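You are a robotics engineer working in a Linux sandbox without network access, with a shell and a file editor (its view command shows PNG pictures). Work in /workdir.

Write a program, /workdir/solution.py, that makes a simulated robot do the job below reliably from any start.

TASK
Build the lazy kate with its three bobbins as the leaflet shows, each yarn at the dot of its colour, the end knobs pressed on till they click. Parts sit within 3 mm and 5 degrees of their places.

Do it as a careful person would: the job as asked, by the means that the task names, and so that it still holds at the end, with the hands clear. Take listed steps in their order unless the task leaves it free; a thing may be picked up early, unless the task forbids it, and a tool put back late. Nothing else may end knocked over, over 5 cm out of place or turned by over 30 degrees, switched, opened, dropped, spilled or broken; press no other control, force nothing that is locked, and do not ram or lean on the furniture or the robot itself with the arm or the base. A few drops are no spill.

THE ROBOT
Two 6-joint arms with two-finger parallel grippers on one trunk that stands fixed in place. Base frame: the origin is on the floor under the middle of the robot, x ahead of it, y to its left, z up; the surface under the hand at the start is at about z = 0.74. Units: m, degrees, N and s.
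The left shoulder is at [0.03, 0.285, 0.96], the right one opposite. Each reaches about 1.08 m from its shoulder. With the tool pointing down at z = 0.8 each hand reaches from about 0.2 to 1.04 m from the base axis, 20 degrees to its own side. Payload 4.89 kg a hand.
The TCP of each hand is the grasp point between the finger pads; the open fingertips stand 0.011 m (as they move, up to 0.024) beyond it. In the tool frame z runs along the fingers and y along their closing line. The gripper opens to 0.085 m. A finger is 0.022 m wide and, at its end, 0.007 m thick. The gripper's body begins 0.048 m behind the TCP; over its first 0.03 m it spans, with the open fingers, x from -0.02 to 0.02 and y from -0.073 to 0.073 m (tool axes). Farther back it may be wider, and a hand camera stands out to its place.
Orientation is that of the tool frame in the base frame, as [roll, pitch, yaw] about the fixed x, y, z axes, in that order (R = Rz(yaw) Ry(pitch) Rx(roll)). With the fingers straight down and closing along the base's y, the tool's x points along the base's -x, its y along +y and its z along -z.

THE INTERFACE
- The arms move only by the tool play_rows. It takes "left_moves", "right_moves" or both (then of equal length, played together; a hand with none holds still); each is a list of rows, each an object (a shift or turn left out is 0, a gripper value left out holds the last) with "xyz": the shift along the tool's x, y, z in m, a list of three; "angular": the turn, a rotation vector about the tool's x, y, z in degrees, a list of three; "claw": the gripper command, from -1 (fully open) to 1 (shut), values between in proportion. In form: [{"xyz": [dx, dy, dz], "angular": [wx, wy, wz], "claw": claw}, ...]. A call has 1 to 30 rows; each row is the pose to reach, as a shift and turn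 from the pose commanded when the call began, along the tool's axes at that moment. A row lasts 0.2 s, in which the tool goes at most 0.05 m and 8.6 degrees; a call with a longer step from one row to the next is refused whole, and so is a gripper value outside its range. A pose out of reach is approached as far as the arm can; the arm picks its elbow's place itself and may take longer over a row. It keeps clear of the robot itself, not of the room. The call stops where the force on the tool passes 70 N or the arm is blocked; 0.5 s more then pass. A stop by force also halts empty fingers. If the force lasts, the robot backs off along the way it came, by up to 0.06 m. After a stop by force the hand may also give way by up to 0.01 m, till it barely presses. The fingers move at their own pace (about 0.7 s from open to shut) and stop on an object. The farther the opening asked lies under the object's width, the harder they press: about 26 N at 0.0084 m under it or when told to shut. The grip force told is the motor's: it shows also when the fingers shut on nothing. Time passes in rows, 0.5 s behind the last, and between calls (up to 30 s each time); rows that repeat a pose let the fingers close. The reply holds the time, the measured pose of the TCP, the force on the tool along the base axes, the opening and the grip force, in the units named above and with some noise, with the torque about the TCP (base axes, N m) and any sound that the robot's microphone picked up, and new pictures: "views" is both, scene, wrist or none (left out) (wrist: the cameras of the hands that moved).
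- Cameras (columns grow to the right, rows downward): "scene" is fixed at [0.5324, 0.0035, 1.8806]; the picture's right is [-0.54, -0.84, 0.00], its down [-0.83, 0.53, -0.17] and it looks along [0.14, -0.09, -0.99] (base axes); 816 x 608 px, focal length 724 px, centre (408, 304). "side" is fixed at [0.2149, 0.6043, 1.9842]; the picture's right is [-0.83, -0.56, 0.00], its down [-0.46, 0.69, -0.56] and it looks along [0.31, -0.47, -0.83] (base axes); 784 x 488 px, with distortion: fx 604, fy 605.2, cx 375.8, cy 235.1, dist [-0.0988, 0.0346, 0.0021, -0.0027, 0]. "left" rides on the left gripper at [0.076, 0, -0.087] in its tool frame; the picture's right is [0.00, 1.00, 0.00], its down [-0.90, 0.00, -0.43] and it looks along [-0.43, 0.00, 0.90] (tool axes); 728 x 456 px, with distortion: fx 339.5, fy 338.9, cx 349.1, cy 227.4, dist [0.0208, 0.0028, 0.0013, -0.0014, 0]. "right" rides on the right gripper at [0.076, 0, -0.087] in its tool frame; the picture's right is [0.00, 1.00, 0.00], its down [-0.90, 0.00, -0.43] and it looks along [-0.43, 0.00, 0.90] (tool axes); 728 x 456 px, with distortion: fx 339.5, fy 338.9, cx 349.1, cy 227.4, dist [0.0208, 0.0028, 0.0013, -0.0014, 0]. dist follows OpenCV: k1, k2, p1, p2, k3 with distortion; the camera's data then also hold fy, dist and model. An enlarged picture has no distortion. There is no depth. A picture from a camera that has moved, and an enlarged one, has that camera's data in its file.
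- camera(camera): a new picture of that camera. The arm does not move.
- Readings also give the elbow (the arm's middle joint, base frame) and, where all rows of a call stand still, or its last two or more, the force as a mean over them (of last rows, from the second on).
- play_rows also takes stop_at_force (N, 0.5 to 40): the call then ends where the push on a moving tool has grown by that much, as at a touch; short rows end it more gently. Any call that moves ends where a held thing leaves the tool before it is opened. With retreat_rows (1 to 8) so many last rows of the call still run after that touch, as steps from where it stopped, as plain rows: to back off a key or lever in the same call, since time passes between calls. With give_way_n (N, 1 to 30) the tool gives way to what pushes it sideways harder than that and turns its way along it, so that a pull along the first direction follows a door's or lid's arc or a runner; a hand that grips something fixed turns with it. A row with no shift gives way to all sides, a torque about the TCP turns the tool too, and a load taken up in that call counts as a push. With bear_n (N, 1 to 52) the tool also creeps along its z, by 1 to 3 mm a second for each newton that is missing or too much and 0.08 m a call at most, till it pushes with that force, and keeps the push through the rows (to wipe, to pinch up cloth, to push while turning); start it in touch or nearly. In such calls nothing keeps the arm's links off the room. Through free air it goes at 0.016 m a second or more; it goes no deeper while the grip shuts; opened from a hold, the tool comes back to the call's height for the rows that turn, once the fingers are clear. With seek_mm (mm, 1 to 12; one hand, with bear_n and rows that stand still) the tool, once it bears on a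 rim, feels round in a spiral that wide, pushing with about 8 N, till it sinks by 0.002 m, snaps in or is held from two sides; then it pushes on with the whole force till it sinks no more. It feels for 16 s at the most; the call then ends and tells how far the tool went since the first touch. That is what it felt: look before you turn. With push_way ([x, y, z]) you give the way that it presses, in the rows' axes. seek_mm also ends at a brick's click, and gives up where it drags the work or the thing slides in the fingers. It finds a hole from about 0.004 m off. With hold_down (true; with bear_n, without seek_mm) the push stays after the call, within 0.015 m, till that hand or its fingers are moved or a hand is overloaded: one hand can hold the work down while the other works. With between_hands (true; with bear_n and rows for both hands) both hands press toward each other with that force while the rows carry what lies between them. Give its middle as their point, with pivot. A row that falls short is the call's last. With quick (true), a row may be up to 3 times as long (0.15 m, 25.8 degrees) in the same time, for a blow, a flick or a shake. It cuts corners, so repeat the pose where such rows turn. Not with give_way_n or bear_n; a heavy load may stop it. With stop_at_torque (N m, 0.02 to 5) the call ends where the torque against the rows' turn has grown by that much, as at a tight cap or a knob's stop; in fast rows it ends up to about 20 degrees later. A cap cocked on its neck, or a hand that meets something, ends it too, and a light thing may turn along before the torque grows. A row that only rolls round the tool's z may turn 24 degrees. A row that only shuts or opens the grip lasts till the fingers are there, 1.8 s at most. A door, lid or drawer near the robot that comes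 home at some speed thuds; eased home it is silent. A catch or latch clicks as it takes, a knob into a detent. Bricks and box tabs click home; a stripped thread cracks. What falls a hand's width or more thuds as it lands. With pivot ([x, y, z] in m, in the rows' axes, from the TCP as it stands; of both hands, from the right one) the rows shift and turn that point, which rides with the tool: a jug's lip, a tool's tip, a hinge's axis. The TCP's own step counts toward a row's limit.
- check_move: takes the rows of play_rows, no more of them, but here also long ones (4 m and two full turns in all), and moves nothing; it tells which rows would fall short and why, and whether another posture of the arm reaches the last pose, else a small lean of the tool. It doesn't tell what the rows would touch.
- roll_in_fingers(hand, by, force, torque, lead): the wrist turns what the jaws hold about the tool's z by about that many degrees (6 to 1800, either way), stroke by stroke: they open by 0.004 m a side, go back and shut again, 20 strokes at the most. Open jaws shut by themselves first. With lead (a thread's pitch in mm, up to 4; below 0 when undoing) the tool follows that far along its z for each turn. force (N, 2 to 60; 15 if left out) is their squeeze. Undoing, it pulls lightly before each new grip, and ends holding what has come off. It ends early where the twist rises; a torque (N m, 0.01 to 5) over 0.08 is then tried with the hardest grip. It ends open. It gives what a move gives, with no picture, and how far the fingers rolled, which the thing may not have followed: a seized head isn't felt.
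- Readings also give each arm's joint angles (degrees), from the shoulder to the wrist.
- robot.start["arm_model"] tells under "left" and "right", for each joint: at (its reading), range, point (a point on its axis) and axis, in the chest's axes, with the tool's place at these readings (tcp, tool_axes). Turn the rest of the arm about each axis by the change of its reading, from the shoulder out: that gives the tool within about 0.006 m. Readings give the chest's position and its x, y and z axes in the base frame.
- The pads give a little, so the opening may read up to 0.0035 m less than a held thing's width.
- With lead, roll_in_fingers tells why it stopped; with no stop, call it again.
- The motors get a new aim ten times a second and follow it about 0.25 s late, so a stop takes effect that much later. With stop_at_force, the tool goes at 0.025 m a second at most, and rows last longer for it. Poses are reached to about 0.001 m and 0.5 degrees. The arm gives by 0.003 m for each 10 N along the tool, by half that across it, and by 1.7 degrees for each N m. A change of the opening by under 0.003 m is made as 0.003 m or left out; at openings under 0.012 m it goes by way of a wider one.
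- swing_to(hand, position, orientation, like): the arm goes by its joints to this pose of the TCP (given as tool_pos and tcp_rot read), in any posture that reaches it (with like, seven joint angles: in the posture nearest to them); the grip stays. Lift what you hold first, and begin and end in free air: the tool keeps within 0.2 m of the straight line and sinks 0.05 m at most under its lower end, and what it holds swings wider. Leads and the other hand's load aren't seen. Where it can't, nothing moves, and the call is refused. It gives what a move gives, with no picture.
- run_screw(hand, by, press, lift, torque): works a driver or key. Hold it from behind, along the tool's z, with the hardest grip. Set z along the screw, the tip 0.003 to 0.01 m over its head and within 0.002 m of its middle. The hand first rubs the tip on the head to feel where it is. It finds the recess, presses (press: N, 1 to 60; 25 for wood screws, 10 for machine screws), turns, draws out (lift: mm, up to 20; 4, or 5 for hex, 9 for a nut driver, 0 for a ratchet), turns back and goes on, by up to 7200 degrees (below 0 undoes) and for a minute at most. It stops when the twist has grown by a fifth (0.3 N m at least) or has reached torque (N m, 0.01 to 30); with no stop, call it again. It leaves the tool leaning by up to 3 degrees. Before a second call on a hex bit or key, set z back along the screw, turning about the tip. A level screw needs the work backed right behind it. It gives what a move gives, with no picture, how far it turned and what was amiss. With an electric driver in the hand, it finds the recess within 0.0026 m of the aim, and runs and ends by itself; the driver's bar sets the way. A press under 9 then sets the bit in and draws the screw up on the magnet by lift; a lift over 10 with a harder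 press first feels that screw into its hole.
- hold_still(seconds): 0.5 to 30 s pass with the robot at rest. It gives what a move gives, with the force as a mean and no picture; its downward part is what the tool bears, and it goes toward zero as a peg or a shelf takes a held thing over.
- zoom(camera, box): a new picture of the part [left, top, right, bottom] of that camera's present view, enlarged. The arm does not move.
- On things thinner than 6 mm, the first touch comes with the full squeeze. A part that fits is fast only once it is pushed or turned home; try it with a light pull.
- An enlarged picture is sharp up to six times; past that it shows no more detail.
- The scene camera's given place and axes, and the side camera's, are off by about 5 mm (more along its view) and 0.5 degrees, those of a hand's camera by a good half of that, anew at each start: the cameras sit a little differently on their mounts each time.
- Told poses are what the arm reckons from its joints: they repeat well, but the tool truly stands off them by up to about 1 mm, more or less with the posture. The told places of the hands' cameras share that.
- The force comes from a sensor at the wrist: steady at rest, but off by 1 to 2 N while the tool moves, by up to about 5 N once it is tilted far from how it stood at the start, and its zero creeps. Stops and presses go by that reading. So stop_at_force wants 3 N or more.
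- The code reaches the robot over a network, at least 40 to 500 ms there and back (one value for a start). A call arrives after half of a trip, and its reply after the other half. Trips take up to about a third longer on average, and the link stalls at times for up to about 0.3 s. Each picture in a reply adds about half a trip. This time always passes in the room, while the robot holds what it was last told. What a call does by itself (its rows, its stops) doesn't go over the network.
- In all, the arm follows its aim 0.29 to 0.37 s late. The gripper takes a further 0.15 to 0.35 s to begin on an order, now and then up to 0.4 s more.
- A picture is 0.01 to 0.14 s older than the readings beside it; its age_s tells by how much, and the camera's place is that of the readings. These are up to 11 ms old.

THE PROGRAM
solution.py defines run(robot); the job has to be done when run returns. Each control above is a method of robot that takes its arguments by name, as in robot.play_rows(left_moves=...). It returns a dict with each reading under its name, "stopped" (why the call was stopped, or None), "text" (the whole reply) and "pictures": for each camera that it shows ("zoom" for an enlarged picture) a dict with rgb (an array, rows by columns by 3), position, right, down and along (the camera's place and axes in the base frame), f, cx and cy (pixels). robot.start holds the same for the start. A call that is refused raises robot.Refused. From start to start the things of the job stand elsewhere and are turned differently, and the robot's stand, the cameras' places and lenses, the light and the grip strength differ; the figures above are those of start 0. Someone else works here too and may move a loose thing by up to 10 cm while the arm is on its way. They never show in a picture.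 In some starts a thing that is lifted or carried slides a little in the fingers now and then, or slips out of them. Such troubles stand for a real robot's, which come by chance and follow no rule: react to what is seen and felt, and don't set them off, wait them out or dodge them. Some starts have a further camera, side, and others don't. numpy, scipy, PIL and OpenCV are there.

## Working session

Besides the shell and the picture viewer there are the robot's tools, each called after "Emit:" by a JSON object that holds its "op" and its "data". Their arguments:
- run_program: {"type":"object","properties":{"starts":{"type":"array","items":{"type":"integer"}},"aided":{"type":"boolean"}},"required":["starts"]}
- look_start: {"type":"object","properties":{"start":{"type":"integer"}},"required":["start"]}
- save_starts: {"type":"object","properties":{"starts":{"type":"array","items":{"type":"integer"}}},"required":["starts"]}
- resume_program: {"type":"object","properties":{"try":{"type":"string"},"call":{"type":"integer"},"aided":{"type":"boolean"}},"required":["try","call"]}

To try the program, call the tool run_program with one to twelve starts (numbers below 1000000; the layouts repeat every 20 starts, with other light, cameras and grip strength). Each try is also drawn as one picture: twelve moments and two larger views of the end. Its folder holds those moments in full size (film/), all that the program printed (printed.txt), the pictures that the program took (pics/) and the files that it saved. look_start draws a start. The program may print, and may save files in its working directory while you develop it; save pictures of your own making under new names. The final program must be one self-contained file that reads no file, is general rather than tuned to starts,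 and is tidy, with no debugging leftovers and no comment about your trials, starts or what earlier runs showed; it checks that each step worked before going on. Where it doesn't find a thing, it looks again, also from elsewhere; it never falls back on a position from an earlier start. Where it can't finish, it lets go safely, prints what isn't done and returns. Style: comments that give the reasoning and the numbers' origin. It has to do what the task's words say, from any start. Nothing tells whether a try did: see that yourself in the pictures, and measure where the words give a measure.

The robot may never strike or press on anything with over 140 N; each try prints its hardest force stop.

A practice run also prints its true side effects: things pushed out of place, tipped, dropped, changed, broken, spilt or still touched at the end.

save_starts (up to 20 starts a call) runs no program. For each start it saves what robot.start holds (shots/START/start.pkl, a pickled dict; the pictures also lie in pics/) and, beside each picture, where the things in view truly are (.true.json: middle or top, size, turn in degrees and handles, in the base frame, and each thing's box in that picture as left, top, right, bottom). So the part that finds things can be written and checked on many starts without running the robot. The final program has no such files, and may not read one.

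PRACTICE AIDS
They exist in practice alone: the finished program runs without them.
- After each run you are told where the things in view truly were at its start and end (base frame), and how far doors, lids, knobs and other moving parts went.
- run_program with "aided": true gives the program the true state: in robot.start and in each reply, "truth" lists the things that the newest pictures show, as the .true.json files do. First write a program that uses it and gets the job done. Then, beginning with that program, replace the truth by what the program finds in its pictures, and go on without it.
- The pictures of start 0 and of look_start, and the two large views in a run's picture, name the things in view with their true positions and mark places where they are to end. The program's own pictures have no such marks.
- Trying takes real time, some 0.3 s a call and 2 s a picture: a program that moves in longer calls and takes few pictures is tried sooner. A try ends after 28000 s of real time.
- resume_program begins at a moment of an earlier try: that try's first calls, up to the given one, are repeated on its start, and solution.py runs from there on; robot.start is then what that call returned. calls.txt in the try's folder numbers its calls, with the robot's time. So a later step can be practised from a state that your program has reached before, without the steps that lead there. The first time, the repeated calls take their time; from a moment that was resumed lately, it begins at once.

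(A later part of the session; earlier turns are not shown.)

```bash
cd /workdir && cat src/c_view.py src/d_survey.py
```

```text
# ------------------------------------------------------------------ seeing

class View:
    """A picture with its camera. mount corrects the told camera pose."""

    def __init__(self, picture, mount=Pose()):
        self.rgb = np.ascontiguousarray(picture["rgb"], np.float32)
        axes = np.array([picture["right"], picture["down"], picture["along"]], float).T
        self.told = Pose(picture["position"], Rotation.from_matrix(axes).as_matrix())
        self.camera = self.told * mount
        self.focal = np.array([picture["f"], picture.get("fy", picture["f"])], float)
        self.centre = np.array([picture["cx"], picture["cy"]], float) - 0.5     # told from the first pixel's corner
        self.dist = picture.get("dist")
        self.size = np.array(self.rgb.shape[1::-1])
        self.blockers = []      # (shape, pose) of what may hide the thing looked at
        self._blurred = {}

    def project(self, points, camera=None):
        camera = camera or self.camera
        q = (np.asarray(points, float) - camera.p) @ camera.R
        depth = np.maximum(q[..., 2], 1e-3)
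        x, y = np.clip(q[..., 0] / depth, -2, 2), np.clip(q[..., 1] / depth, -2, 2)
        if self.dist is not None:
            k1, k2, p1, p2, k3 = self.dist
            r = x * x + y * y
            gain = 1 + r * (k1 + r * (k2 + r * k3))
            x, y = x * gain + 2 * p1 * x * y + p2 * (r + 2 * x * x), y * gain + p1 * (r + 2 * y * y) + 2 * p2 * x * y
        return np.stack([x, y], -1) * self.focal + self.centre

    def contains(self, pixels, margin=3):
        return np.all((pixels >= margin) & (pixels <= self.size - 1 - margin), axis=-1)

    def pixel_size(self, point):
        return float((point - self.camera.p) @ self.camera.axis / self.focal[0])

    def at_height(self, point, z):
        """Where the line of sight through point (or each of several) meets the level z."""
        ray = point - self.camera.p
        return self.camera.p + ray * (z - self.camera.p[2]) / ray[..., 2:]

    def hidden(self, points):
        """Whether a blocker (taken as its enclosing box) lies between the camera and each point."""
        hidden = np.zeros(points.shape[:-1], bool)
        for shape, pose in self.blockers:
            back = pose.inverse()
            eye = back(self.camera.p) - shape.middle
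            rays = back(points) - shape.middle - eye + 1e-12
            a, b = (-shape.half - eye) / rays, (shape.half - eye) / rays
            enter, leave = np.minimum(a, b).max(-1), np.maximum(a, b).min(-1)
            hidden |= (enter < leave) & (enter < 1) & (leave > 0)
        return hidden

    def blurred(self, sigma):
        """The smoothed picture, lifted a little so that grain in the dark is no large relative change."""
        if sigma not in self._blurred:
            self._blurred[sigma] = cv2.GaussianBlur(self.rgb, (0, 0), sigma) + 25
        return self._blurred[sigma]

    @staticmethod
    def sample(image, pixels):
        flat = np.asarray(pixels, np.float32).reshape(-1, 2)
        padded = np.pad(flat, ((0, -len(flat) % 1024), (0, 0))).reshape(-1, 1024, 2)
        values = cv2.remap(image, padded, None, cv2.INTER_LINEAR, borderMode=cv2.BORDER_REPLICATE)
        return values.reshape(-1, *image.shape[2:])[:len(flat)].reshape(*pixels.shape[:-1], *image.shape[2:])

    def edges_of(self, shape, pose):
        """The shape's visible edge points (own axes), their pixels and their normals in the picture."""
        points, tangents = shape.outline(pose.inverse()(self.camera.p), self.pixel_size(pose.p) < FINE_PIXEL)
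        pixels = self.project(pose(points))
        along = unit(self.project(pose(points + tangents * 1e-4)) - pixels)
        keep = self.contains(pixels) & ~self.hidden(pose(points))
        return points[keep], pixels[keep], along[keep][:, ::-1] * [1, -1]

    def scores(self, shape, pose, shifts, sigma):
        """How well the picture's edges follow the outline (0 to 1), for each shift of the pose."""
        points, _, normals = self.edges_of(shape, pose)
        if len(points) < 8:
            return np.zeros(len(shifts))
        thin = slice(None, None, 1 + len(points) // 160)
        points, normals = points[thin], normals[thin]
        pixels = self.project(pose(points) + shifts[:, None])
        image = self.blurred(sigma)

        def step(way):
            return np.linalg.norm(np.log(self.sample(image, pixels + way * sigma) / self.sample(image, pixels - way * sigma)), axis=-1)

        across, along = step(normals), step(normals[:, ::-1] * [1, -1])
        # Texture and crossing edges change the picture along the outline too, and so earn nothing.
        return np.mean((across - along) / (across + along + EDGE_STEP) * self.contains(pixels), axis=1)

    def match(self, shape, pose, reach, sigma):
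        """For each outline point the nearest clear edge within reach pixels across it, with a weight."""
        points, pixels, normals = self.edges_of(shape, pose)
        if len(points) == 0:
            return points, pixels, normals, np.zeros(0)
        offsets = np.arange(-reach - 1.5, reach + 1.6, 0.5)
        line = pixels[:, None] + offsets[:, None] * normals[:, None]
        side = normals[:, None, ::-1] * [1, -1]
        profile = sum(self.sample(self.blurred(sigma), line + side * k * sigma) for k in (-1.5, 0, 1.5)) / 3
        profile /= profile.mean(axis=1, keepdims=True)      # an edge counts alike in light and shade
        slope = np.linalg.norm(profile[:, 4:] - profile[:, :-4], axis=-1) * sigma
        left, middle, right = slope[:, :-2], slope[:, 1:-1], slope[:, 2:]
        offsets = offsets[3:-3]
        clear = (middle >= left) & (middle > right)
        strength = clear * middle ** 2 / (middle ** 2 + EDGE_STEP ** 2)
        best = np.arange(len(points)), np.argmax(strength * np.exp(-(offsets / reach) ** 2), axis=1)
        fine = 0.25 * (left[best] - right[best]) / np.minimum(left[best] - 2 * middle[best] + right[best], -1e-9)
        return points, pixels + (offsets[best[1]] + np.clip(fine, -0.5, 0.5))[:, None] * normals, normals, strength[best]


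EDGE_STEP = 0.08        # a relative change of colour well above the grain: about 5 % in each channel
FINE_PIXEL = 0.22 * MM  # with pixels under this, both edges of a 0.8 mm chamfer show apart


def grid(span, step, axes=((1, 0, 0), (0, 1, 0))):
    """All shifts up to span (one for all, or one for each axis) along the axes."""
    ticks = [np.arange(-int(s / step), int(s / step) + 1) * step for s in np.broadcast_to(span, len(axes))]
    return np.stack(np.meshgrid(*ticks), -1).reshape(-1, len(axes)) @ np.array(axes, float)


def search(views, shape, poses, shifts, step):
    """The best of the poses under the best of the shifts, which lie step apart; and its score."""
    best = None
    for pose in poses:
        score = np.mean([view.scores(shape, pose, shifts, round(max(0.7, 0.6 * step / view.pixel_size(pose.p)), 1))
                         for view in views], axis=0)
        if best is None or score.max() > best[1]:
            best = pose.shifted(shifts[score.argmax()]), float(score.max())
    return best


def misfit(view, matches, pose, camera=None):
    points, pixels, normals, _ = matches
    return np.sum((view.project(pose(points), camera) - pixels) * normals, axis=1)


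def refine(views, shape, pose, doubt, reaches=(4, 3, 2, 1.5, 1.5), prior=None):
    """Fit the outline to the edges. doubt: how far (3 x m, 3 x degrees) the prior pose may be off.

    Returns the pose and the share of its outline that lies on edges."""
    prior = prior or pose
    doubt = np.array(doubt, float) * np.repeat([1, np.radians(1)], 3) + 1e-7
    share = 0.0
    for reach in reaches:
        matches = [view.match(shape, pose, reach, max(0.7, reach / 4)) for view in views]
        clear = np.concatenate([m[3] for m in matches])
        if len(clear) < 8:
            return pose, 0.0

        def errors(trial):
            return np.concatenate([misfit(view, m, trial) for view, m in zip(views, matches)])

        for _ in range(3):
            error = errors(pose)
            slopes = np.stack([(errors(pose.nudged(d * 1e-5)) - error) / 1e-5 for d in np.eye(6)], 1) * doubt
            # Neighbouring points err together, so each counts as if it were good to 2 pixels only.
            weight = clear / (1 + (3 * error / reach) ** 2) / 2 ** 2
            off = prior.offset_to(pose) / doubt
            pose = pose.nudged(-doubt * np.linalg.solve(slopes.T * weight @ slopes + np.eye(6), slopes.T @ (weight * error) + off))
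        pixel = np.concatenate([np.full(len(m[3]), view.pixel_size(pose.p)) for view, m in zip(views, matches)])
        share = float(np.mean(clear * (abs(errors(pose)) < np.maximum(1, 0.25 * MM / pixel))))
    return pose, share


def agreement(views, shape, pose):
    """The outline's score in the view that bears it out least, on a scale (0.25 mm) that is alike for all fits."""
    return float(min(view.scores(shape, pose, np.zeros((1, 3)), round(max(0.8, 0.25 * MM / view.pixel_size(pose.p)), 1))[0]
                     for view in views))


def fit(views, shape, poses, shifts, step, doubt):
    """Search, then refine. Returns the pose and its agreement with the pictures."""
    pose, _ = search(views, shape, poses, shifts, step)
    reach = max(3, 1.2 * step / min(view.pixel_size(pose.p) for view in views))
    pose, _ = refine(views, shape, pose, doubt, np.geomspace(reach, 1.5, 5).round(1))
    return pose, agreement(views, shape, pose)


# --------------------------------------------------------------- surveying

# Tints are (log red/green, log blue/green, log brightness) less the table's own, which takes
# out each camera's colour cast and exposure. Mean and spread, as sampled from pictures.
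TINTS = {
    "table": ((0, 0, 0), (0.05, 0.07, 0.25)),
    "shadow": ((0.03, 0, -0.6), (0.06, 0.09, 0.25)),
    "teal": ((-0.33, 0.38, -0.05), (0.06, 0.07, 0.25)),
    "cherry": ((0.22, -0.11, -0.05), (0.07, 0.1, 0.25)),
    "walnut": ((0.14, 0.08, -0.38), (0.07, 0.09, 0.2)),
    "maple": ((-0.09, 0.08, 0.35), (0.05, 0.07, 0.15)),
    "black": ((-0.2, 0.33, -0.85), (0.12, 0.1, 0.25)),
    "white": ((-0.22, 0.34, 0.5), (0.07, 0.08, 0.2)),
    "red": ((1.05, 0.37, -0.65), (0.3, 0.15, 0.35)),
    "yellow": ((-0.03, -1.0, -0.2), (0.1, 0.3, 0.35)),
    "blue": ((-0.75, 1.05, -0.45), (0.18, 0.22, 0.35)),
}
COLOURS = {"base": "cherry", "bar": "cherry", "thick tray": "teal", "thin tray": "teal", "washer": "black",
           "whorl": "walnut", "flange": "maple", "knob": "white", **{yarn + " core": yarn for yarn in YARNS}}

TABLE_LEVEL = 0.74          # as the task tells; measured again on the base
CELL = 2.5 * MM
CELLS = np.stack(np.meshgrid(np.arange(0.36, 1.12, CELL), np.arange(-0.72, 0.7, CELL),
                             TABLE_LEVEL + 0.025, indexing="ij"), -1)[:, :, 0]      # all that the hands reach


def tint_of(rgb):
    log = np.log(rgb + 6)       # lifted, so that grain in the dark is no colour
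    return np.stack([log[..., 0] - log[..., 1], log[..., 2] - log[..., 1], log.mean(-1)], -1)


def grown(mask, cells):
    return cv2.dilate(mask.astype(np.uint8), cv2.getStructuringElement(cv2.MORPH_ELLIPSE, (2 * cells + 1,) * 2)) > 0


def stencil(mask):
    """Weights that give 1 for a patch of just this shape: colour inside counts for it, colour round it against."""
    rim = grown(mask, 4) & ~grown(mask, 1)
    return (mask / max(mask.sum(), 1) - 0.6 * rim / max(rim.sum(), 1)).astype(np.float32)


class Chart:
    """A picture redrawn as a plan of the table, with each cell's chance of having each colour."""

    def __init__(self, view):
        self.view = view
        self.pixels = view.project(CELLS)
        self.seen = view.contains(self.pixels) & ~view.hidden(CELLS)
        tints = tint_of(view.sample(cv2.GaussianBlur(view.rgb, (0, 0), 0.7), self.pixels))
        warm = tints[self.seen & (tints[..., 1] < -0.2)][::7]
        table = np.median(warm, axis=0) if len(warm) else np.zeros(3)
        for _ in range(8):      # the table's tint is the commonest of the warm ones
            weight = np.exp(-np.sum(((warm - table) / TINTS["table"][1]) ** 2, -1) / 2) + 1e-12
            table = weight @ warm / weight.sum() if len(warm) else table
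        odds = {name: (1 + np.sum(((tints - table - mean) / spread) ** 2, -1) / 6) ** -4.5
                for name, (mean, spread) in TINTS.items()}
        total = sum(odds.values()) + 1e-3       # with a little left for "none of these"
        self.chance = {name: (odd / total * self.seen).astype(np.float32) for name, odd in odds.items()}

    def cell_of(self, points):
        """The (row, column) behind or in front of which the camera sees each point."""
        return (self.view.at_height(points, CELLS[0, 0, 2]) - CELLS[0, 0])[..., :2] / CELL

    def cover(self, thing, corner, size):
        """Which cells of a window the thing covers in the picture."""
        hull = cv2.convexHull(((self.cell_of(thing.hull) - corner)[:, ::-1] * 16).astype(np.int32))
        return cv2.fillPoly(np.zeros(size, np.uint8), [hull], 255, cv2.LINE_AA, shift=4) > 200

    def erase(self, thing, margin=2, colours=TINTS):
        covered = grown(self.cover(thing, 0, self.seen.shape), margin)
        for colour in colours:
            self.chance[colour][covered] = 0

    def overlay(self, thing, slack):
        """The thing shifted by up to slack cells so that it covers its colour best, scored by that."""
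        cells = self.cell_of(thing.hull)
        corner = cells.min(0).astype(int) - 5
        size = cells.max(0).astype(int) + 6 - corner
        rows, columns = [np.clip(np.arange(c - slack, c + s + slack), 0, n - 1) for c, s, n in zip(corner, size, self.seen.shape)]
        fill = cv2.matchTemplate(self.chance[COLOURS[thing.name]][np.ix_(rows, columns)],
                                 stencil(self.cover(thing, corner, size)), cv2.TM_CCORR)
        shift = (np.array(np.unravel_index(fill.argmax(), fill.shape)) - slack) * CELL
        return Thing(thing.name, thing.pose.shifted([*shift, 0]), float(fill.max()))

    def peaks(self, name, count):
        """Up to count places (point, heading) where a patch has this thing's colour and footprint."""
        shape = SHAPES[name]
        ticks = np.arange(-int(np.hypot(*shape.half[:2]) / CELL) - 5, int(np.hypot(*shape.half[:2]) / CELL) + 6) * CELL
        around = np.stack(np.meshgrid(ticks, ticks, 0, indexing="ij"), -1)[:, :, 0]
        headings = np.arange(0, 180, 5) if isinstance(shape, Board) else [0]
        fills = []
        for yaw in headings:
            footprint = shape.distance(around @ turn(UP, yaw) + shape.middle) < 0
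            fills.append(cv2.filter2D(self.chance[COLOURS[name]], -1, stencil(footprint), borderType=cv2.BORDER_CONSTANT))
        fill, best = np.max(fills, axis=0), np.argmax(fills, axis=0)
        found = []
        while len(found) < count and fill.max() > 0.15:
            at = np.unravel_index(fill.argmax(), fill.shape)
            found.append((CELLS[at], headings[best[at]]))
            fill[np.linalg.norm(CELLS - CELLS[at], axis=-1) < 0.9 * max(shape.width, shape.height)] = 0
        return found

    def leaflet(self, level):
        """The leaflet stands behind the work, on the near edge of the largest white patch."""
        white = (self.chance["white"] > 0.5) & (CELLS[..., 0] > 0.7)
        count, labels, stats, _ = cv2.connectedComponentsWithStats(
            cv2.morphologyEx(white.astype(np.uint8), cv2.MORPH_CLOSE, np.ones((3, 3))))
        if count < 2 or stats[1:, cv2.CC_STAT_AREA].max() * CELL ** 2 < 0.004:
            return None
        patch = CELLS[labels == 1 + stats[1:, cv2.CC_STAT_AREA].argmax()]
        hull = cv2.approxPolyDP(cv2.convexHull(patch[:, :2].astype(np.float32)), 5 * MM, True)[:, 0]
        near = np.argmin(np.roll(hull, -1, axis=0)[:, 1] - hull[:, 1])      # the hull runs anticlockwise
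        left, right = [self.view.at_height(np.r_[hull[i % len(hull)], patch[0, 2]], level) for i in (near, near + 1)]
        R = turn(UP, heading(right - left)) @ turn([1, 0, 0], LEAFLET_LEAN)
        return Thing("leaflet", Pose((left + right) / 2 + R[:, 1] * LEAFLET.half[1], R))


def resting(shape, R, point, floor):
    """The pose of orientation R that has the shape's middle over point and its lowest part on floor."""
    if isinstance(shape, Board):
        drop = abs(R[2]) @ shape.half
    else:
        drop = abs(R[2, 2]) * shape.half[2] + np.hypot(*R[2, :2]) * shape.radius
    return Pose(np.r_[point[:2], floor + drop] - R @ shape.middle, R)


def lying(yaw):
    """On its side, with its top toward yaw."""
    return turn(UP, yaw) @ turn([0, 1, 0], 90)


class Table:
    """What is known to stand where."""

    def __init__(self):
        self.level = TABLE_LEVEL
        self.base = None
        self.leaflet = None
        self.trays = []
        self.loose = []
        self.visited = []       # the loose things that a hand has gone to
        self.built = {}         # (name, place): pose in the base's axes

    def kate(self):
        return [Thing("base", self.base)] + [Thing(name, self.base * pose) for (name, _), pose in self.built.items()]

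    def things(self):
        return self.kate() + self.trays + self.loose + ([self.leaflet] if self.leaflet else [])

    def floors(self, point, doubt):
        """The levels on which a thing that is within doubt of point may rest."""
        levels, on_table = [], True
        for board in self.trays + ([Thing("base", self.base)] if self.base else []):
            gap = outside(abs(board.pose.inverse()(point) - board.shape.middle)[:2] - board.shape.half[:2])
            levels += [self.level + board.shape.height] * int(gap < doubt)
            on_table &= gap > -doubt
        return levels + [self.level] * int(on_table)

    def missing(self, name):
        return (1 if name == "bar" or name.endswith("core") else 3) - sum(built == name for built, _ in self.built)

    def add(self, thing, place):
        self.built[thing.name, place] = self.base.inverse() * thing.pose
        self.loose = [other for other in self.loose if self.missing(other.name) and thing.distance(other.middle) > 0]

    def visit(self, name):
        """Take the likeliest such part off the list. Places where a hand has been before come last."""
        def rank(thing):
            return sum(old.name == name and old.distance(thing.middle) < 5 * MM for old in self.visited), -thing.score

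        thing = min([thing for thing in self.loose if thing.name == name], key=rank, default=None)
        if thing:
            self.loose.remove(thing)
            self.visited.append(thing)
        return thing

    def find(self, chart, name, count):
        """The best count patches of this thing's colour whose edges fit its shape too."""
        view, shape, found = chart.view, SHAPES[name], []
        for point, yaw in chart.peaks(name, count + 2):
            if isinstance(shape, Board):
                turns = [turn(UP, yaw + by + half) for by in (-3, -1.5, 0, 1.5, 3) for half in (0, 180)[:1 + (shape is BASE)]]
            else:
                turns = [np.eye(3)] + [lying(yaw) for yaw in range(0, 180, 12) if shape is CORE]
            loose = shape not in (BASE, THICK_TRAY, THIN_TRAY)
            guesses = []
            for R, floor in itertools.product(turns, self.floors(point, 40 * MM) if loose else [self.level]):
                middle = view.at_height(point, resting(shape, R, point, floor)(shape.middle)[2])
                guess = chart.overlay(Thing(name, resting(shape, R, middle, floor)), 8)
                guess.score -= 0.2 * (loose and floor not in self.floors(guess.middle, 2 * MM))
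                guesses.append(guess)
            fill = max(guess.score for guess in guesses)
            step = max(MM, view.pixel_size(point))
            pose, score = search([view], shape, [g.pose for g in guesses if g.score > fill - 0.06], grid(5 * MM, step), step)
            pose, _ = refine([view], shape, pose, [2 * MM, 2 * MM, 0, 0, 0, 4], (2, 1.5, 1.5))
            found.append(Thing(name, pose, score * fill))
        kept = []
        for thing in sorted(found, key=lambda thing: -thing.score):
            if thing.score > PLAUSIBLE and all(other.distance(thing.middle) > 0 for other in kept):
                kept.append(thing)
        return kept[:count]

    def find_rods(self, view):
        """Polished rods have no colour of their own. The tray's sockets say where to look for them,
        and as the tray looks alike when turned half round, the edges seen there say on which side first."""
        shape, rods = rod_top(ROD.height - SOCKET_DEPTH), []
        for tray, half in itertools.product([tray for tray in self.trays if tray.shape is THICK_TRAY], (0, 180)):
            poses = [Pose(socket + UP * shape.height) for socket in (tray.pose * Pose(R=turn(UP, half)))(SOCKETS)]
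            step = view.pixel_size(poses[0].p) / 2
            scores = [search([view], shape, [pose], grid(3 * MM, step), step)[1] for pose in poses]
            rods += [Thing("rod", pose, (score + max(scores)) / 2) for pose, score in zip(poses, scores)]
        return rods

    def find_base(self, chart):
        """Take the chart's word for the base where that is unknown or no longer fits its known place."""
        step = chart.view.pixel_size(CELLS[150, 280])

        def score(pose):
            return search([chart.view], BASE, [pose], grid(4 * MM, step), step)[1]

        for found in self.find(chart, "base", 1):
            if self.base is None:
                self.base = found.pose
            elif np.linalg.norm(found.middle - self.base(BASE.middle)) > 8 * MM and score(found.pose) > score(self.base):
                R = found.pose.R @ turn(UP, 0 if found.pose.R[:, 0] @ self.base.R[:, 0] > 0 else 180)
                self.base = resting(BASE, R, found.middle, self.level)

    def free_spots(self, near):
        """Points between the trays and the base, where there is surely table, the nearest first."""
        corners = np.concatenate([thing.hull[:, :2] for thing in self.trays + self.kate()[:1]])
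        outline = cv2.convexHull(corners.astype(np.float32))
        spots = [spot for spot in CELLS[::8, ::8].reshape(-1, 3) if cv2.pointPolygonTest(outline, tuple(spot[:2]), True) > 35 * MM]
        return sorted(spots, key=lambda spot: np.linalg.norm(spot[:2] - near))

    def survey(self, chart):
        """Replace what is known by what the chart shows, as far as it sees."""
        def out_of_sight(thing):
            return not chart.view.contains(chart.view.project(thing.middle), 20) or chart.view.hidden(thing.middle)

        self.leaflet = self.leaflet or chart.leaflet(self.level)
        if self.leaflet:
            chart.erase(self.leaflet, 4)
        for name in ("thick tray", "thin tray"):
            if not any(tray.name == name and out_of_sight(tray) for tray in self.trays):
                self.trays = [tray for tray in self.trays if tray.name != name] + self.find(chart, name, 1)
        base, *built = self.kate()
        chart.erase(base, colours=["cherry"])
        for thing in built:
            chart.erase(thing)
        self.loose = [thing for thing in self.loose if out_of_sight(thing)]
        for name in ("washer", "whorl", "flange", "bar", "knob", *[yarn + " core" for yarn in YARNS]):
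            if self.missing(name):
                self.loose += self.find(chart, name, self.missing(name))
        if self.missing("rod") and not any(thing.name == "rod" for thing in self.loose):
            self.loose += self.find_rods(chart.view)


PLAUSIBLE = 0.1
```

```bash
cd /workdir && cat src/e_hand.py
```

```text
# ------------------------------------------------------------------ moving

FULL_OPEN = 85 * MM
CAMERA_AT = np.array([76, 0, -87]) * MM     # the hand camera in the tool frame
FAST = 45 * MM                              # a row's length in free air; 50 mm are allowed
STRETCH = 0.79                              # from the second joint to the fourth; 0.817 with a straight elbow (arm_model)


class Setback(Exception):
    """A step went otherwise than planned. The job then looks round and tries again."""


def pointing_down(yaw, lean=0):
    """At yaw 0 the fingers close along y and the camera is on the robot's side. A lean above 0 lifts that side."""
    return turn(UP, yaw) @ turn([0, 1, 0], lean) @ np.diag([-1.0, 1.0, -1.0])


def camera_on(point, R, distance, off):
    """The tool pose of orientation R whose camera sees point from distance, off degrees from the tool's z."""
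    ray = np.array([-np.sin(np.radians(off)), 0, np.cos(np.radians(off))])
    return Pose(point - R @ (CAMERA_AT + distance * ray), R)


def tip_reach(opening):
    """How far the fingertips stand beyond the TCP: they ride on 57 mm links, 11 mm out when open, 24 when shut."""
    return 0.024 - 0.057 + np.sqrt(0.057 ** 2 - (opening / 2 - 0.006) ** 2)


@functools.lru_cache(maxsize=None)
def gripper(millimetres):
    """The gripper at this opening, as boxes (the camera's first) and as points on them, in the tool frame.

    The spans (mm) are the task's figures, filled in from pictures of the hand."""
    gap, tip = millimetres / 2, tip_reach(millimetres * MM) / MM
    spans = [((62, 100), (-14, 14), (-118, -80)), ((-56, -31), (-18, 18), (-124, -80)),
             ((-42, 42), (-42, 42), (-300, -95)), ((-20, 20), (-73, 73), (-100, -48))]
    for side in (-1, 1):
        spans += [((-11, 11), (side * gap, side * (gap + 7.5)), (tip - 38, tip)),
                  ((-9, 9), (side * (gap + 7.5), side * (gap + 15)), (tip - 42, tip - 6)),
                  ((-18, 18), (side * gap, side * (gap + 38)), (tip - 65, tip - 41))]
    boxes, points = [], []
    for span in np.sort(spans):
        size = np.ptp(span, axis=1)
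        boxes.append((Board(size), Pose(np.r_[span[:2].mean(axis=1), span[2, 1]] * MM)))
        lattice = np.array(list(itertools.product(*[np.linspace(*ends, min(8, 2 + int(s / 6))) for ends, s in zip(span, size)])))
        points.append(lattice[np.any(np.isclose(lattice[..., None], span), axis=(1, 2))] * MM)
    return boxes, np.concatenate(points)


def clearance(tool, opening, things):
    """The least gap between the gripper and those things that reach up to it."""
    boxes, points = gripper(round(opening / MM))
    points = tool(points)
    things = [thing for thing in things if thing.hull[:, 2].max() > points[:, 2].min()]
    if not things:
        return 1.0
    hulls = tool.inverse()(np.concatenate([thing.hull for thing in things]))
    return min([thing.distance(points).min() for thing in things] + [box.distance(hulls - at.p).min() for box, at in boxes])


class Load(Thing):
    """A thing in the fingers, placed in the tool frame."""

    def __init__(self, name, pose):
        super().__init__(name, pose)
        self.foot = pose(-self.shape.height * UP)
        self.tilt = angle_between(pose.axis, -UP)

    @classmethod
    def taken(cls, thing, tool):
        """The flat pads centre the thing, and square it to their closing line."""
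        pose = tool.inverse() * thing.pose
        axis = unit(pose.axis * [1, 0, 1])
        R = np.column_stack([np.cross([0, 1, 0], axis), [0, 1, 0], axis])
        return cls(thing.name, Pose(pose(thing.shape.middle) * [1, 0, 1] - R @ thing.shape.middle, R))

    def upright(self, yaw):
        """The tool's orientation, about yaw, in which the load stands upright."""
        R = pointing_down(yaw)
        return swing(R @ self.pose.axis, UP) @ R

    def over(self, point, yaw):
        """The tool's pose in which the load stands upright with its lower end at point."""
        R = self.upright(yaw)
        return Pose(point - R @ self.foot, R)


class Hand:
    def __init__(self, robot, side):
        self.robot, self.side = robot, side
        self.outward = 1 if side == "left" else -1
        self.shoulder = np.array([0.06, 0.42 * self.outward, 0.96])     # where the first two joints' axes cross
        self.clicks = 0
        self.read(robot.start)
        self.aim = self.pose        # the commanded pose, from which rows are reckoned
        self.lens = View(robot.start["pictures"][side])
        self.eye = self.pose.inverse() * self.lens.told
        self.mount = Pose()
        self.load = None

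    def read(self, reply):
        self.reply = reply
        self.pose = Pose(reply[self.side + "_tool_pos"],
                         Rotation.from_euler("xyz", reply[self.side + "_tcp_rot"], degrees=True).as_matrix())
        self.opening = reply[self.side + "_width"]
        self.clicks += sum(line.startswith("heard") and ("snap" in line or "click" in line) for line in reply["text"].splitlines())

    def rows_to(self, targets, step):
        """Poses that lead from the aim through the targets, 8 degrees and a step (one, or one a target) apart at most."""
        poses, last = [], self.aim
        for target, step in zip(targets, np.broadcast_to(step, len(targets))):
            six = last.offset_to(target)
            count = int(np.ceil(max(np.linalg.norm(six[:3]) / step, np.degrees(np.linalg.norm(six[3:])) / 8, 1e-6)))
            poses += [last.nudged(six * k / count) for k in range(1, count + 1)]
            last = target
        return poses

    def row(self, pose):
        relative = self.aim.inverse() * pose
        return {"xyz": relative.p.tolist(), "angular": Rotation.from_matrix(relative.R).as_rotvec(degrees=True).tolist()}

    def move(self, *targets, step=FAST, opening=None, **feel):
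        """Go through the targets, and come to rest. With options to feel its way by, the move may end early."""
        poses = self.rows_to(targets, step)
        poses += poses[-1:] * (not feel)
        for first in range(0, len(poses), 30):
            part = poses[first:first + 30]
            rows = [self.row(pose) for pose in part]
            if opening is not None:
                rows[0]["claw"] = float(np.clip(1 - 2 * opening / FULL_OPEN, -1, 1))
            self.read(self.robot.play_rows(**{self.side + "_moves": rows}, **feel))
            self.aim = part[-1]
            if self.reply["stopped"]:
                break
        # The arm's own aim shifts unseen where it stops or falls short, so ours is drawn toward the readings.
        error = self.aim.offset_to(self.pose)
        astray = self.reply["stopped"] or np.linalg.norm(error[:3]) > 5 * MM or np.linalg.norm(error[3:]) > np.radians(2)
        self.aim = self.pose if astray else self.aim.nudged(0.4 * error)
        if self.load and not self.grips(self.load.shape):
            lost, self.load = self.load, None
            raise Setback(f"the {lost.name} has left the fingers")
        if astray and not feel:
            raise Setback(f"the {self.side} arm did not arrive: {self.reply['stopped']}")

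    def grips(self, shape):
        """Whether the opening fits the shape; pads and rubber give by a few millimetres."""
        return -2.5 * MM < shape.width - self.opening < (10 * MM if shape is WASHER else 4 * MM)

    def line_up(self, target, point, within):
        """Steer out what joint friction leaves between a point of the tool and its place in target.

        The tool sinks 2 mm with each correction, so that no joint has to reverse for the way down."""
        for _ in range(4):
            error = (self.pose * Pose(point)).offset_to(target * Pose(point)) * [1, 1, 0, 1, 1, 1]
            if np.linalg.norm(error[:2]) < within and abs(error[5]) < within / 0.1:
                break
            self.move((self.aim * Pose(point)).nudged(0.7 * error).raised(-2 * MM) * Pose(-point))

    def overreach(self, pose):
        """By how much the arm would be stretched too far. The lengths are those of arm_model.

        The arm folds in an upright plane that passes 134 mm inside the wrist, and the 100 mm link
        between its fourth joint and the wrist lies in that plane, square to the tool."""
        wrist = pose([0, 0, -0.242]) - self.shoulder
        ahead = np.sqrt(max(wrist[0] ** 2 + wrist[1] ** 2 - 0.134 ** 2, 1e-6))
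        way = turn(UP, heading(wrist) + self.outward * np.degrees(np.arctan2(0.134, ahead)))[:, 0]
        link = 0.1 * unit([-pose.axis[2], pose.axis @ way])
        return max(0, ahead - link[0] - np.sqrt(max(STRETCH ** 2 - (wrist[2] - link[1]) ** 2, 0)))

    def within_reach(self, pose):
        """The pose, drawn in level toward the shoulder as far as need be."""
        return pose.shifted(unit((self.shoulder - pose([0, 0, -0.242])) * [1, 1, 0]) * self.overreach(pose))

    def reaches(self, pose):
        return self.overreach(pose) < 30 * MM and "fall short" not in self.robot.check_move(**{self.side + "_moves": [self.row(pose)]})["text"]

    def carried(self):
        return Thing(self.load.name, self.pose * self.load.pose)

    def look(self, points=None, margin=0, at_load=False):
        """A picture: the whole view, or the part round these points, at most six times enlarged."""
        if points is None:
            picture = self.robot.camera(camera=self.side)["pictures"][self.side]
        else:
            camera = self.pose * self.eye * self.mount
            ways = np.vstack([camera.R.T[:2], -camera.R.T[:2]])
            pixels = self.lens.project(np.reshape(points, (-1, 1, 3)) + margin * ways, camera).reshape(-1, 2)
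            pixels = np.clip(pixels, 0, self.lens.size)
            half = self.lens.size * np.clip(np.max(np.ptp(pixels, axis=0) / self.lens.size), 1 / 6, 0.98) / 2
            middle = np.clip((pixels.min(0) + pixels.max(0)) / 2, half, self.lens.size - half)
            picture = self.robot.zoom(camera=self.side, box=np.r_[middle - half, middle + half].tolist())["pictures"]["zoom"]
        view = View(picture, self.mount)
        view.blockers = [(box, self.pose * at) for box, at in gripper(round(self.opening / MM))[0][4 if at_load else 1:]]
        if self.load and not at_load:
            view.blockers.append((self.load.shape, self.carried().pose))
        return view
```

```bash
cd /workdir && sed -n 1,290p src/f_job.py
```

```text
# ----------------------------------------------------------------- the job

# The leaflet's steps in their order, with how high each layer's top ends over the base. The bar
# rests on the rods' shoulders, 3 mm clear of the flanges.
TOPS = {kind: top * MM for kind, top in
        dict(rod=131, washer=9, whorl=23, core=93, flange=103, bar=118, knob=141).items()}
BITES = {"rod": 52 * MM, "core": 25 * MM, "knob": 18 * MM}     # how far the fingertips reach down a tall part
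SAFE_HEIGHT = 0.19          # over the table: the finished kate is 169 mm high
SPARE = 12 * MM             # by so much the fingers open wider than a part
SEEN = 0.2                  # the agreement from which a thing counts as seen
ATTEMPTS = 8


def parking(hand):
    """Out of the other arm's way and of the scene camera's view of the base. A load stays over the table."""
    if hand.load:
        return Pose([0.62, 0.45 * hand.outward, 1.08], hand.aim.R)
    return Pose([0.33, 0.55 * hand.outward, 1.12], pointing_down(0))


def grasps(thing):
    """The ways to take a thing: (cost, tool pose). Leaning and turning cost a little."""
    shape = thing.shape

    def tool(tips, R):
        return Pose(tips - R[:, 2] * tip_reach(shape.width), R)

    if thing.lies:
        # Leaning 45 degrees toward its top, the hand can stand it up. From above it can only move it.
        yaw = heading(thing.pose.axis)
        for cost, half, lean, below_top in ((0, 0, 45, min(22 * MM, shape.height / 2)),
                                            *[(6 + abs(lean) / 10, half, lean, shape.height / 2) for half in (0, 180) for lean in (0, -20, 20)]):
            R = pointing_down(yaw + half, lean)
            room = shape.radius - 1.5 * MM - 11 * MM * abs(np.sin(np.radians(lean)))
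            if abs(heading(-R[:, 0])) <= 110:
                yield cost, tool(thing.pose(-below_top * UP) + R[:, 2] * min(14 * MM, room / -R[2, 2]), R)
        return
    along = half_turn(heading(thing.pose.R[:, 0]))
    for yaw, lean in itertools.product([along] if shape is BAR else range(-90, 91, 10), (0, -15, 15, -30, 30)):
        # The lower corner of the 22 mm wide fingers stays 2 mm over what the thing stands on.
        bite = min(BITES.get(thing.kind, 1), shape.height - 2 * MM - 11 * MM * abs(np.sin(np.radians(lean))))
        if bite > 4 * MM:
            R = swing(UP, thing.pose.axis) @ pointing_down(yaw, lean)
            # The bar is taken 36 mm off its middle, which brings an end hole under the hand's camera.
            aside = turn(UP, yaw)[:, 0] * -36 * MM * (shape is BAR)
            yield abs(yaw) / 60 + abs(lean) / 5, tool(thing.pose(-bite * UP) + swing(UP, thing.pose.axis) @ aside, R)


def opening_for(thing):
    return min(thing.shape.width + SPARE, FULL_OPEN)


class Job:
    def __init__(self, robot):
        self.robot = robot
        self.left, self.right = self.hands = [Hand(robot, "left"), Hand(robot, "right")]
        self.table = Table()
        self.scene_mount = Pose()
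        self.yarns = []         # the dots' colours, place by place
        self.aimed_at = None    # the part last carried toward its place
        self.clicked = set()    # the places whose knobs were heard to click

    # Getting about

    def travel(self, hand, *targets, opening=None):
        """Straight up, across over everything, and down through the targets."""
        self.park(self.other(hand))
        self.fly(hand, *targets, opening=opening)

    def other(self, hand):
        return self.left if hand is self.right else self.right

    def fly(self, hand, *targets, opening=None):
        ends = hand.aim, targets[0]
        height = max(self.safe_level(hand, end) for end in ends)
        while True:
            over = [hand.within_reach(end.raised(max(0, height - end.p[2]))) for end in ends]
            way = [over[0].nudged(k * over[0].offset_to(over[1])) for k in np.linspace(0.1, 0.9, 9)]
            if height > 1.1 or not self.table.leaflet or all(clearance(tool, FULL_OPEN, [self.table.leaflet]) > 20 * MM for tool in way):
                break
            height += 30 * MM
        legs = [via for via, end in zip(over, ends) if via.p[2] > end.p[2] + 3 * MM]
        if hand.aim.p[2] < height - 40 * MM:        # ease off the surface, or out of a socket
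            hand.move(hand.aim.raised(24 * MM), *legs, *targets, step=[12 * MM] + [FAST] * (len(legs) + len(targets)), opening=opening)
        else:
            hand.move(*legs, *targets, opening=opening)

    def safe_level(self, hand, tool):
        """The TCP's height at which the fingers and their load, turned like tool, pass over everything."""
        lowest = (hand.load.hull @ tool.R[2]).min() if hand.load else 0
        return self.table.level + SAFE_HEIGHT + max(tip_reach(0), 10 * MM - lowest)

    def park(self, hand):
        if np.linalg.norm(hand.pose.p - parking(hand).p) > 30 * MM:
            self.fly(hand, parking(hand))

    def holder(self):
        return next((hand for hand in self.hands if hand.load), None)

    # Finding the base and the parts

    def scene(self):
        for hand in self.hands:
            self.park(hand)
        return View(self.robot.camera(camera="scene")["pictures"]["scene"], self.scene_mount)

    def hand_charts(self):
        """Wide views from the hands, for what the scene camera does not show."""
        for hand, x, y in itertools.product(self.hands, (0.62, 0.8), (0.4, 0.1)):
            self.travel(hand, hand.within_reach(Pose([x, y * hand.outward, self.table.level + 0.34], pointing_down(0))))
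            yield Chart(hand.look())

    def prepare(self):
        """Measure the base and, on it, how each camera truly sits. Then list the parts."""
        self.table = table = Table()
        for chart in itertools.chain([Chart(self.scene())], self.hand_charts()):
            table.leaflet = table.leaflet or chart.leaflet(table.level)
            table.find_base(chart)
            if table.base:
                break
        else:
            raise Setback("the base is not to be seen")
        views = self.calibrate(self.right) + self.calibrate(self.left)
        table.level = table.base.p[2] - BASE.height

        # Of the three dots, blue has the most blue against red, and yellow the least blue against green.
        tints = np.median([tint_of(view.sample(view.blurred(1.5), view.project(table.base(DOTS)))) for view in views], axis=0)
        blue, yellow = np.argmax(tints[:, 1] - tints[:, 0]), np.argmin(tints[:, 1])
        if blue == yellow or np.ptp(tints[:, 1]) < 0.5:
            raise Setback("the dots' colours are unclear")
        self.yarns = ["blue" if place == blue else "yellow" if place == yellow else "red" for place in range(3)]

        view = self.scene()
        seen, score = fit([view], BASE, [table.base], grid(24 * MM, 2 * MM), 2 * MM, [10 * MM, 10 * MM, 15 * MM, 0.5, 0.5, 1])
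        if score > SEEN:
            view.camera = table.base * seen.inverse() * view.camera
            self.scene_mount = view.told.inverse() * view.camera
        table.leaflet = None
        table.survey(Chart(view))

    def calibrate(self, hand):
        """Five views of the base, from different sides and angles, fix both its pose and the camera's mount."""
        base, views, matches = self.table.base, [], []
        for yaw, lean, distance, off in ((0, 0, 0.34, 17), (-70, 0, 0.28, 17), (0, 20, 0.28, 10), (70, 0, 0.28, 17), (0, -20, 0.28, 22)):
            self.travel(hand, hand.within_reach(camera_on(base.p, pointing_down(yaw, lean), distance, off)), opening=FULL_OPEN)
            view = hand.look(base.p, 0.11 if views else 0.15)
            turns = [0] if views else [by + half for by in (-3, -1.5, 0, 1.5, 3) for half in (0, 180)]
            poses = [resting(BASE, turn(UP, by) @ base.R, base(BASE.middle), base.p[2] - BASE.height) for by in turns]
            seen, score = fit([view], BASE, poses, grid((10 if views else 24) * MM, 1.5 * MM), 1.5 * MM, [5 * MM] * 3 + [0.5, 0.5, 1])
            if score < SEEN:
                raise Setback("the base is not where it was")
            if not views:
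                base = Pose(seen.p, turn(UP, heading(seen.R[:, 0])))
            views.append(view)
            matches.append(view.match(BASE, seen, 1.5, 0.7))

        def unpack(x):
            return Pose().nudged(x[:6]), base.nudged(np.r_[x[6:9], 0, 0, x[9]])

        def errors(x):
            mount, pose = unpack(x)
            return np.concatenate([misfit(view, m, pose, view.told * mount) * np.sqrt(m[3]) for view, m in zip(views, matches)])

        best = least_squares(errors, np.zeros(10), loss="soft_l1", f_scale=0.2, x_scale=1e-3)
        if np.median(abs(best.fun)) > 0.8:      # pixels; views that agree leave about 0.3
            raise Setback("the views of the base disagree")
        hand.mount, self.table.base = unpack(best.x)
        return views

    def sight_base(self, hand, point, margin):
        """Correct the base's place from a picture of the part round this point."""
        base, *built = self.table.kate()
        view = hand.look(point, margin)
        view.blockers += [(thing.shape, thing.pose) for thing in built]
        poses = [base.pose.nudged(np.radians([0, 0, 0, 0, 0, by])) for by in (0, -2, 2)]
        pose, score = fit([view], BASE, poses, grid(12 * MM, 1.2 * MM), 1.2 * MM, [3 * MM, 3 * MM, 0, 0, 0, 2])
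        if score < SEEN:
            raise Setback("the base is not where it was")
        self.table.base = pose

    def look_round(self, attempt):
        """After a setback nothing is taken to be where it was. If setbacks go on, the hands look too."""
        table, holder, base = self.table, self.holder(), self.table.base
        chart = Chart(self.scene())
        table.find_base(chart)
        if not holder:
            for chart in itertools.chain([chart], self.hand_charts() if attempt % 3 == 0 else []):
                table.survey(chart)
        if table.base is not base or attempt % 3 == 2:
            hand, yaw = holder or self.nearest(table.base.p), half_turn(heading(table.base.R[:, 1]))
            self.travel(hand, hand.within_reach(camera_on(table.base.p, pointing_down(yaw), 0.45, 8)))
            self.sight_base(hand, table.base.p, 0.16)

    def nearest(self, point):
        return min(self.hands, key=lambda hand: np.linalg.norm(hand.pose.p - point))

    def locate(self, views, thing, span):
        """A loose thing's pose from close views. Which level it rests on is tried out too."""
        shape, doubt = thing.shape, [2 * MM, 2 * MM, MM, 1, 1, 3]
        floors = self.table.floors(thing.middle, 25 * MM)

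        def guesses(turns, floors):
            for R, floor in itertools.product(turns, floors):
                height = resting(shape, R, thing.middle, floor)(shape.middle)[2]
                yield resting(shape, R, views[0].at_height(thing.middle, height), floor)

        if thing.kind == "rod" and not thing.lies:
            shape, poses = rod_top(ROD.height - SOCKET_DEPTH), [thing.pose]
        elif thing.lies or shape is BAR:
            poses = guesses([turn(UP, by) @ thing.pose.R for by in np.arange(-8, 8.1, 1 if shape is BAR else 4)], floors)
        else:
            poses = guesses([np.eye(3)], floors)
        pose, score = fit(views, shape, poses, grid(span, MM), MM, doubt)
        if thing.kind in ("washer", "whorl", "flange") and (len(floors) > 1 or score < 1.5 * SEEN):
            # A disc at a tray's edge may hang over it.
            turns = [turn(turn(UP, way)[0], by) for way in range(0, 360, 30) for by in (10, 20, 30)]
            leaning = fit(views, shape, guesses(turns, [min(floors)]), grid(span, 1.5 * MM), 1.5 * MM, [3 * MM] * 3 + [8, 8, 0])
            if leaning[1] > 1.15 * score:
                pose, score = leaning
        if score < SEEN:
            raise Setback(f"the {thing.name} is not where it was")
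        if angle_between(pose.axis, UP) < 4:
            pose = Pose(pose.p, swing(pose.axis, UP) @ pose.R)
        return Thing(thing.name, pose, thing.score)

    # Taking and putting down

    def options(self, hand, thing, place):
        """The grasps as (rating, gap to other things, tool pose), the best first.

        A tight gap counts against a grasp, and so does an arm that is stretched, here or at the thing's place."""
        others = [other for other in self.table.things() if other.distance(thing.middle) < 0.25]
        rated = []
        for cost, tool in sorted(grasps(thing), key=lambda grasp: grasp[0]):
            if rated and cost > min(option[0] for option in rated) + 3.1:
                break
            gap = clearance(tool, opening_for(thing), others)
            stretch = hand.overreach(tool) + (0 if thing.lies else self.stance(hand, Load.taken(thing, tool), place)[0])
            rated.append((cost + stretch / (2 * MM) + max(0, 7 - gap / MM) + 10 * (gap < MM), gap, tool))
        return sorted(rated, key=lambda option: option[0])

    def pick(self, name, place):
        """Go to the likeliest such part, measure it from high up and again from just above, and grip it."""
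        table, thing = self.table, self.table.visit(name)
        if thing is None:
            raise Setback(f"no {name} is to be seen")
        hand = min(self.hands, key=lambda hand: self.options(hand, thing, place)[0][0] - 5 * hand.outward * (thing.middle - table.base.p)[1])
        self.park(self.other(hand))

        def approach():
            _, gap, grasp = next((option for option in self.options(hand, thing, place) if hand.reaches(option[2])), (0, 0, None))
            if grasp is None:
                raise Setback(f"the {name} is out of reach")
            tips = gripper(round(opening_for(thing) / MM))[1]
            hover = grasp.raised(thing.hull[:, 2].max() + 12 * MM - grasp(tips)[:, 2].min())
            return grasp, gap, hover, hand.within_reach(hover.raised(max(0.11, self.safe_level(hand, hover) - hover.p[2])))

        def hover_over(hover, high):
            if clearance(hover, opening_for(thing), table.things()) < 2 * MM:
                raise Setback(f"there is no room for the hand over the {name}")
            hand.move(*[high] * int(np.linalg.norm(hand.aim.offset_to(hover)[3:]) > np.radians(5)), hover)

        grasp, gap, hover, high = approach()
        self.travel(hand, high, opening=opening_for(thing))
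        views = [hand.look(thing.hull, 20 * MM)]
        thing = self.locate(views, thing, 14 * MM)
        grasp, gap, hover, high = approach()
        hover_over(hover, high)
        views.append(hand.look(thing.hull, 8 * MM))
        thing = self.locate(views, thing, 4 * MM)
        grasp, gap, hover, high = approach()
        if gap < 0.8 * MM:
            raise Setback(f"there is no room for the fingers at the {name}")
        if np.linalg.norm(hand.aim.offset_to(hover) * [1, 1, 0, 0.1, 0.1, 0.1]) > 1.5 * MM:
            hover_over(hover, high)
        hand.move(grasp, step=5 * MM, stop_at_force=8)
        if hand.pose.p[2] > grasp.p[2] + 3 * MM:
            raise Setback(f"the fingers met something on their way to the {name}")
        hand.move(hand.aim, opening=0)
        if not hand.grips(thing.shape):
            hand.move(hand.aim, opening=opening_for(thing))
            raise Setback(f"the fingers did not close on the {name}")
        hand.load = Load.taken(thing, hand.pose)
        return hand

    def release(self, hand):
        """Open, and rise clear."""
        opening, hand.load = opening_for(hand.load), None
```

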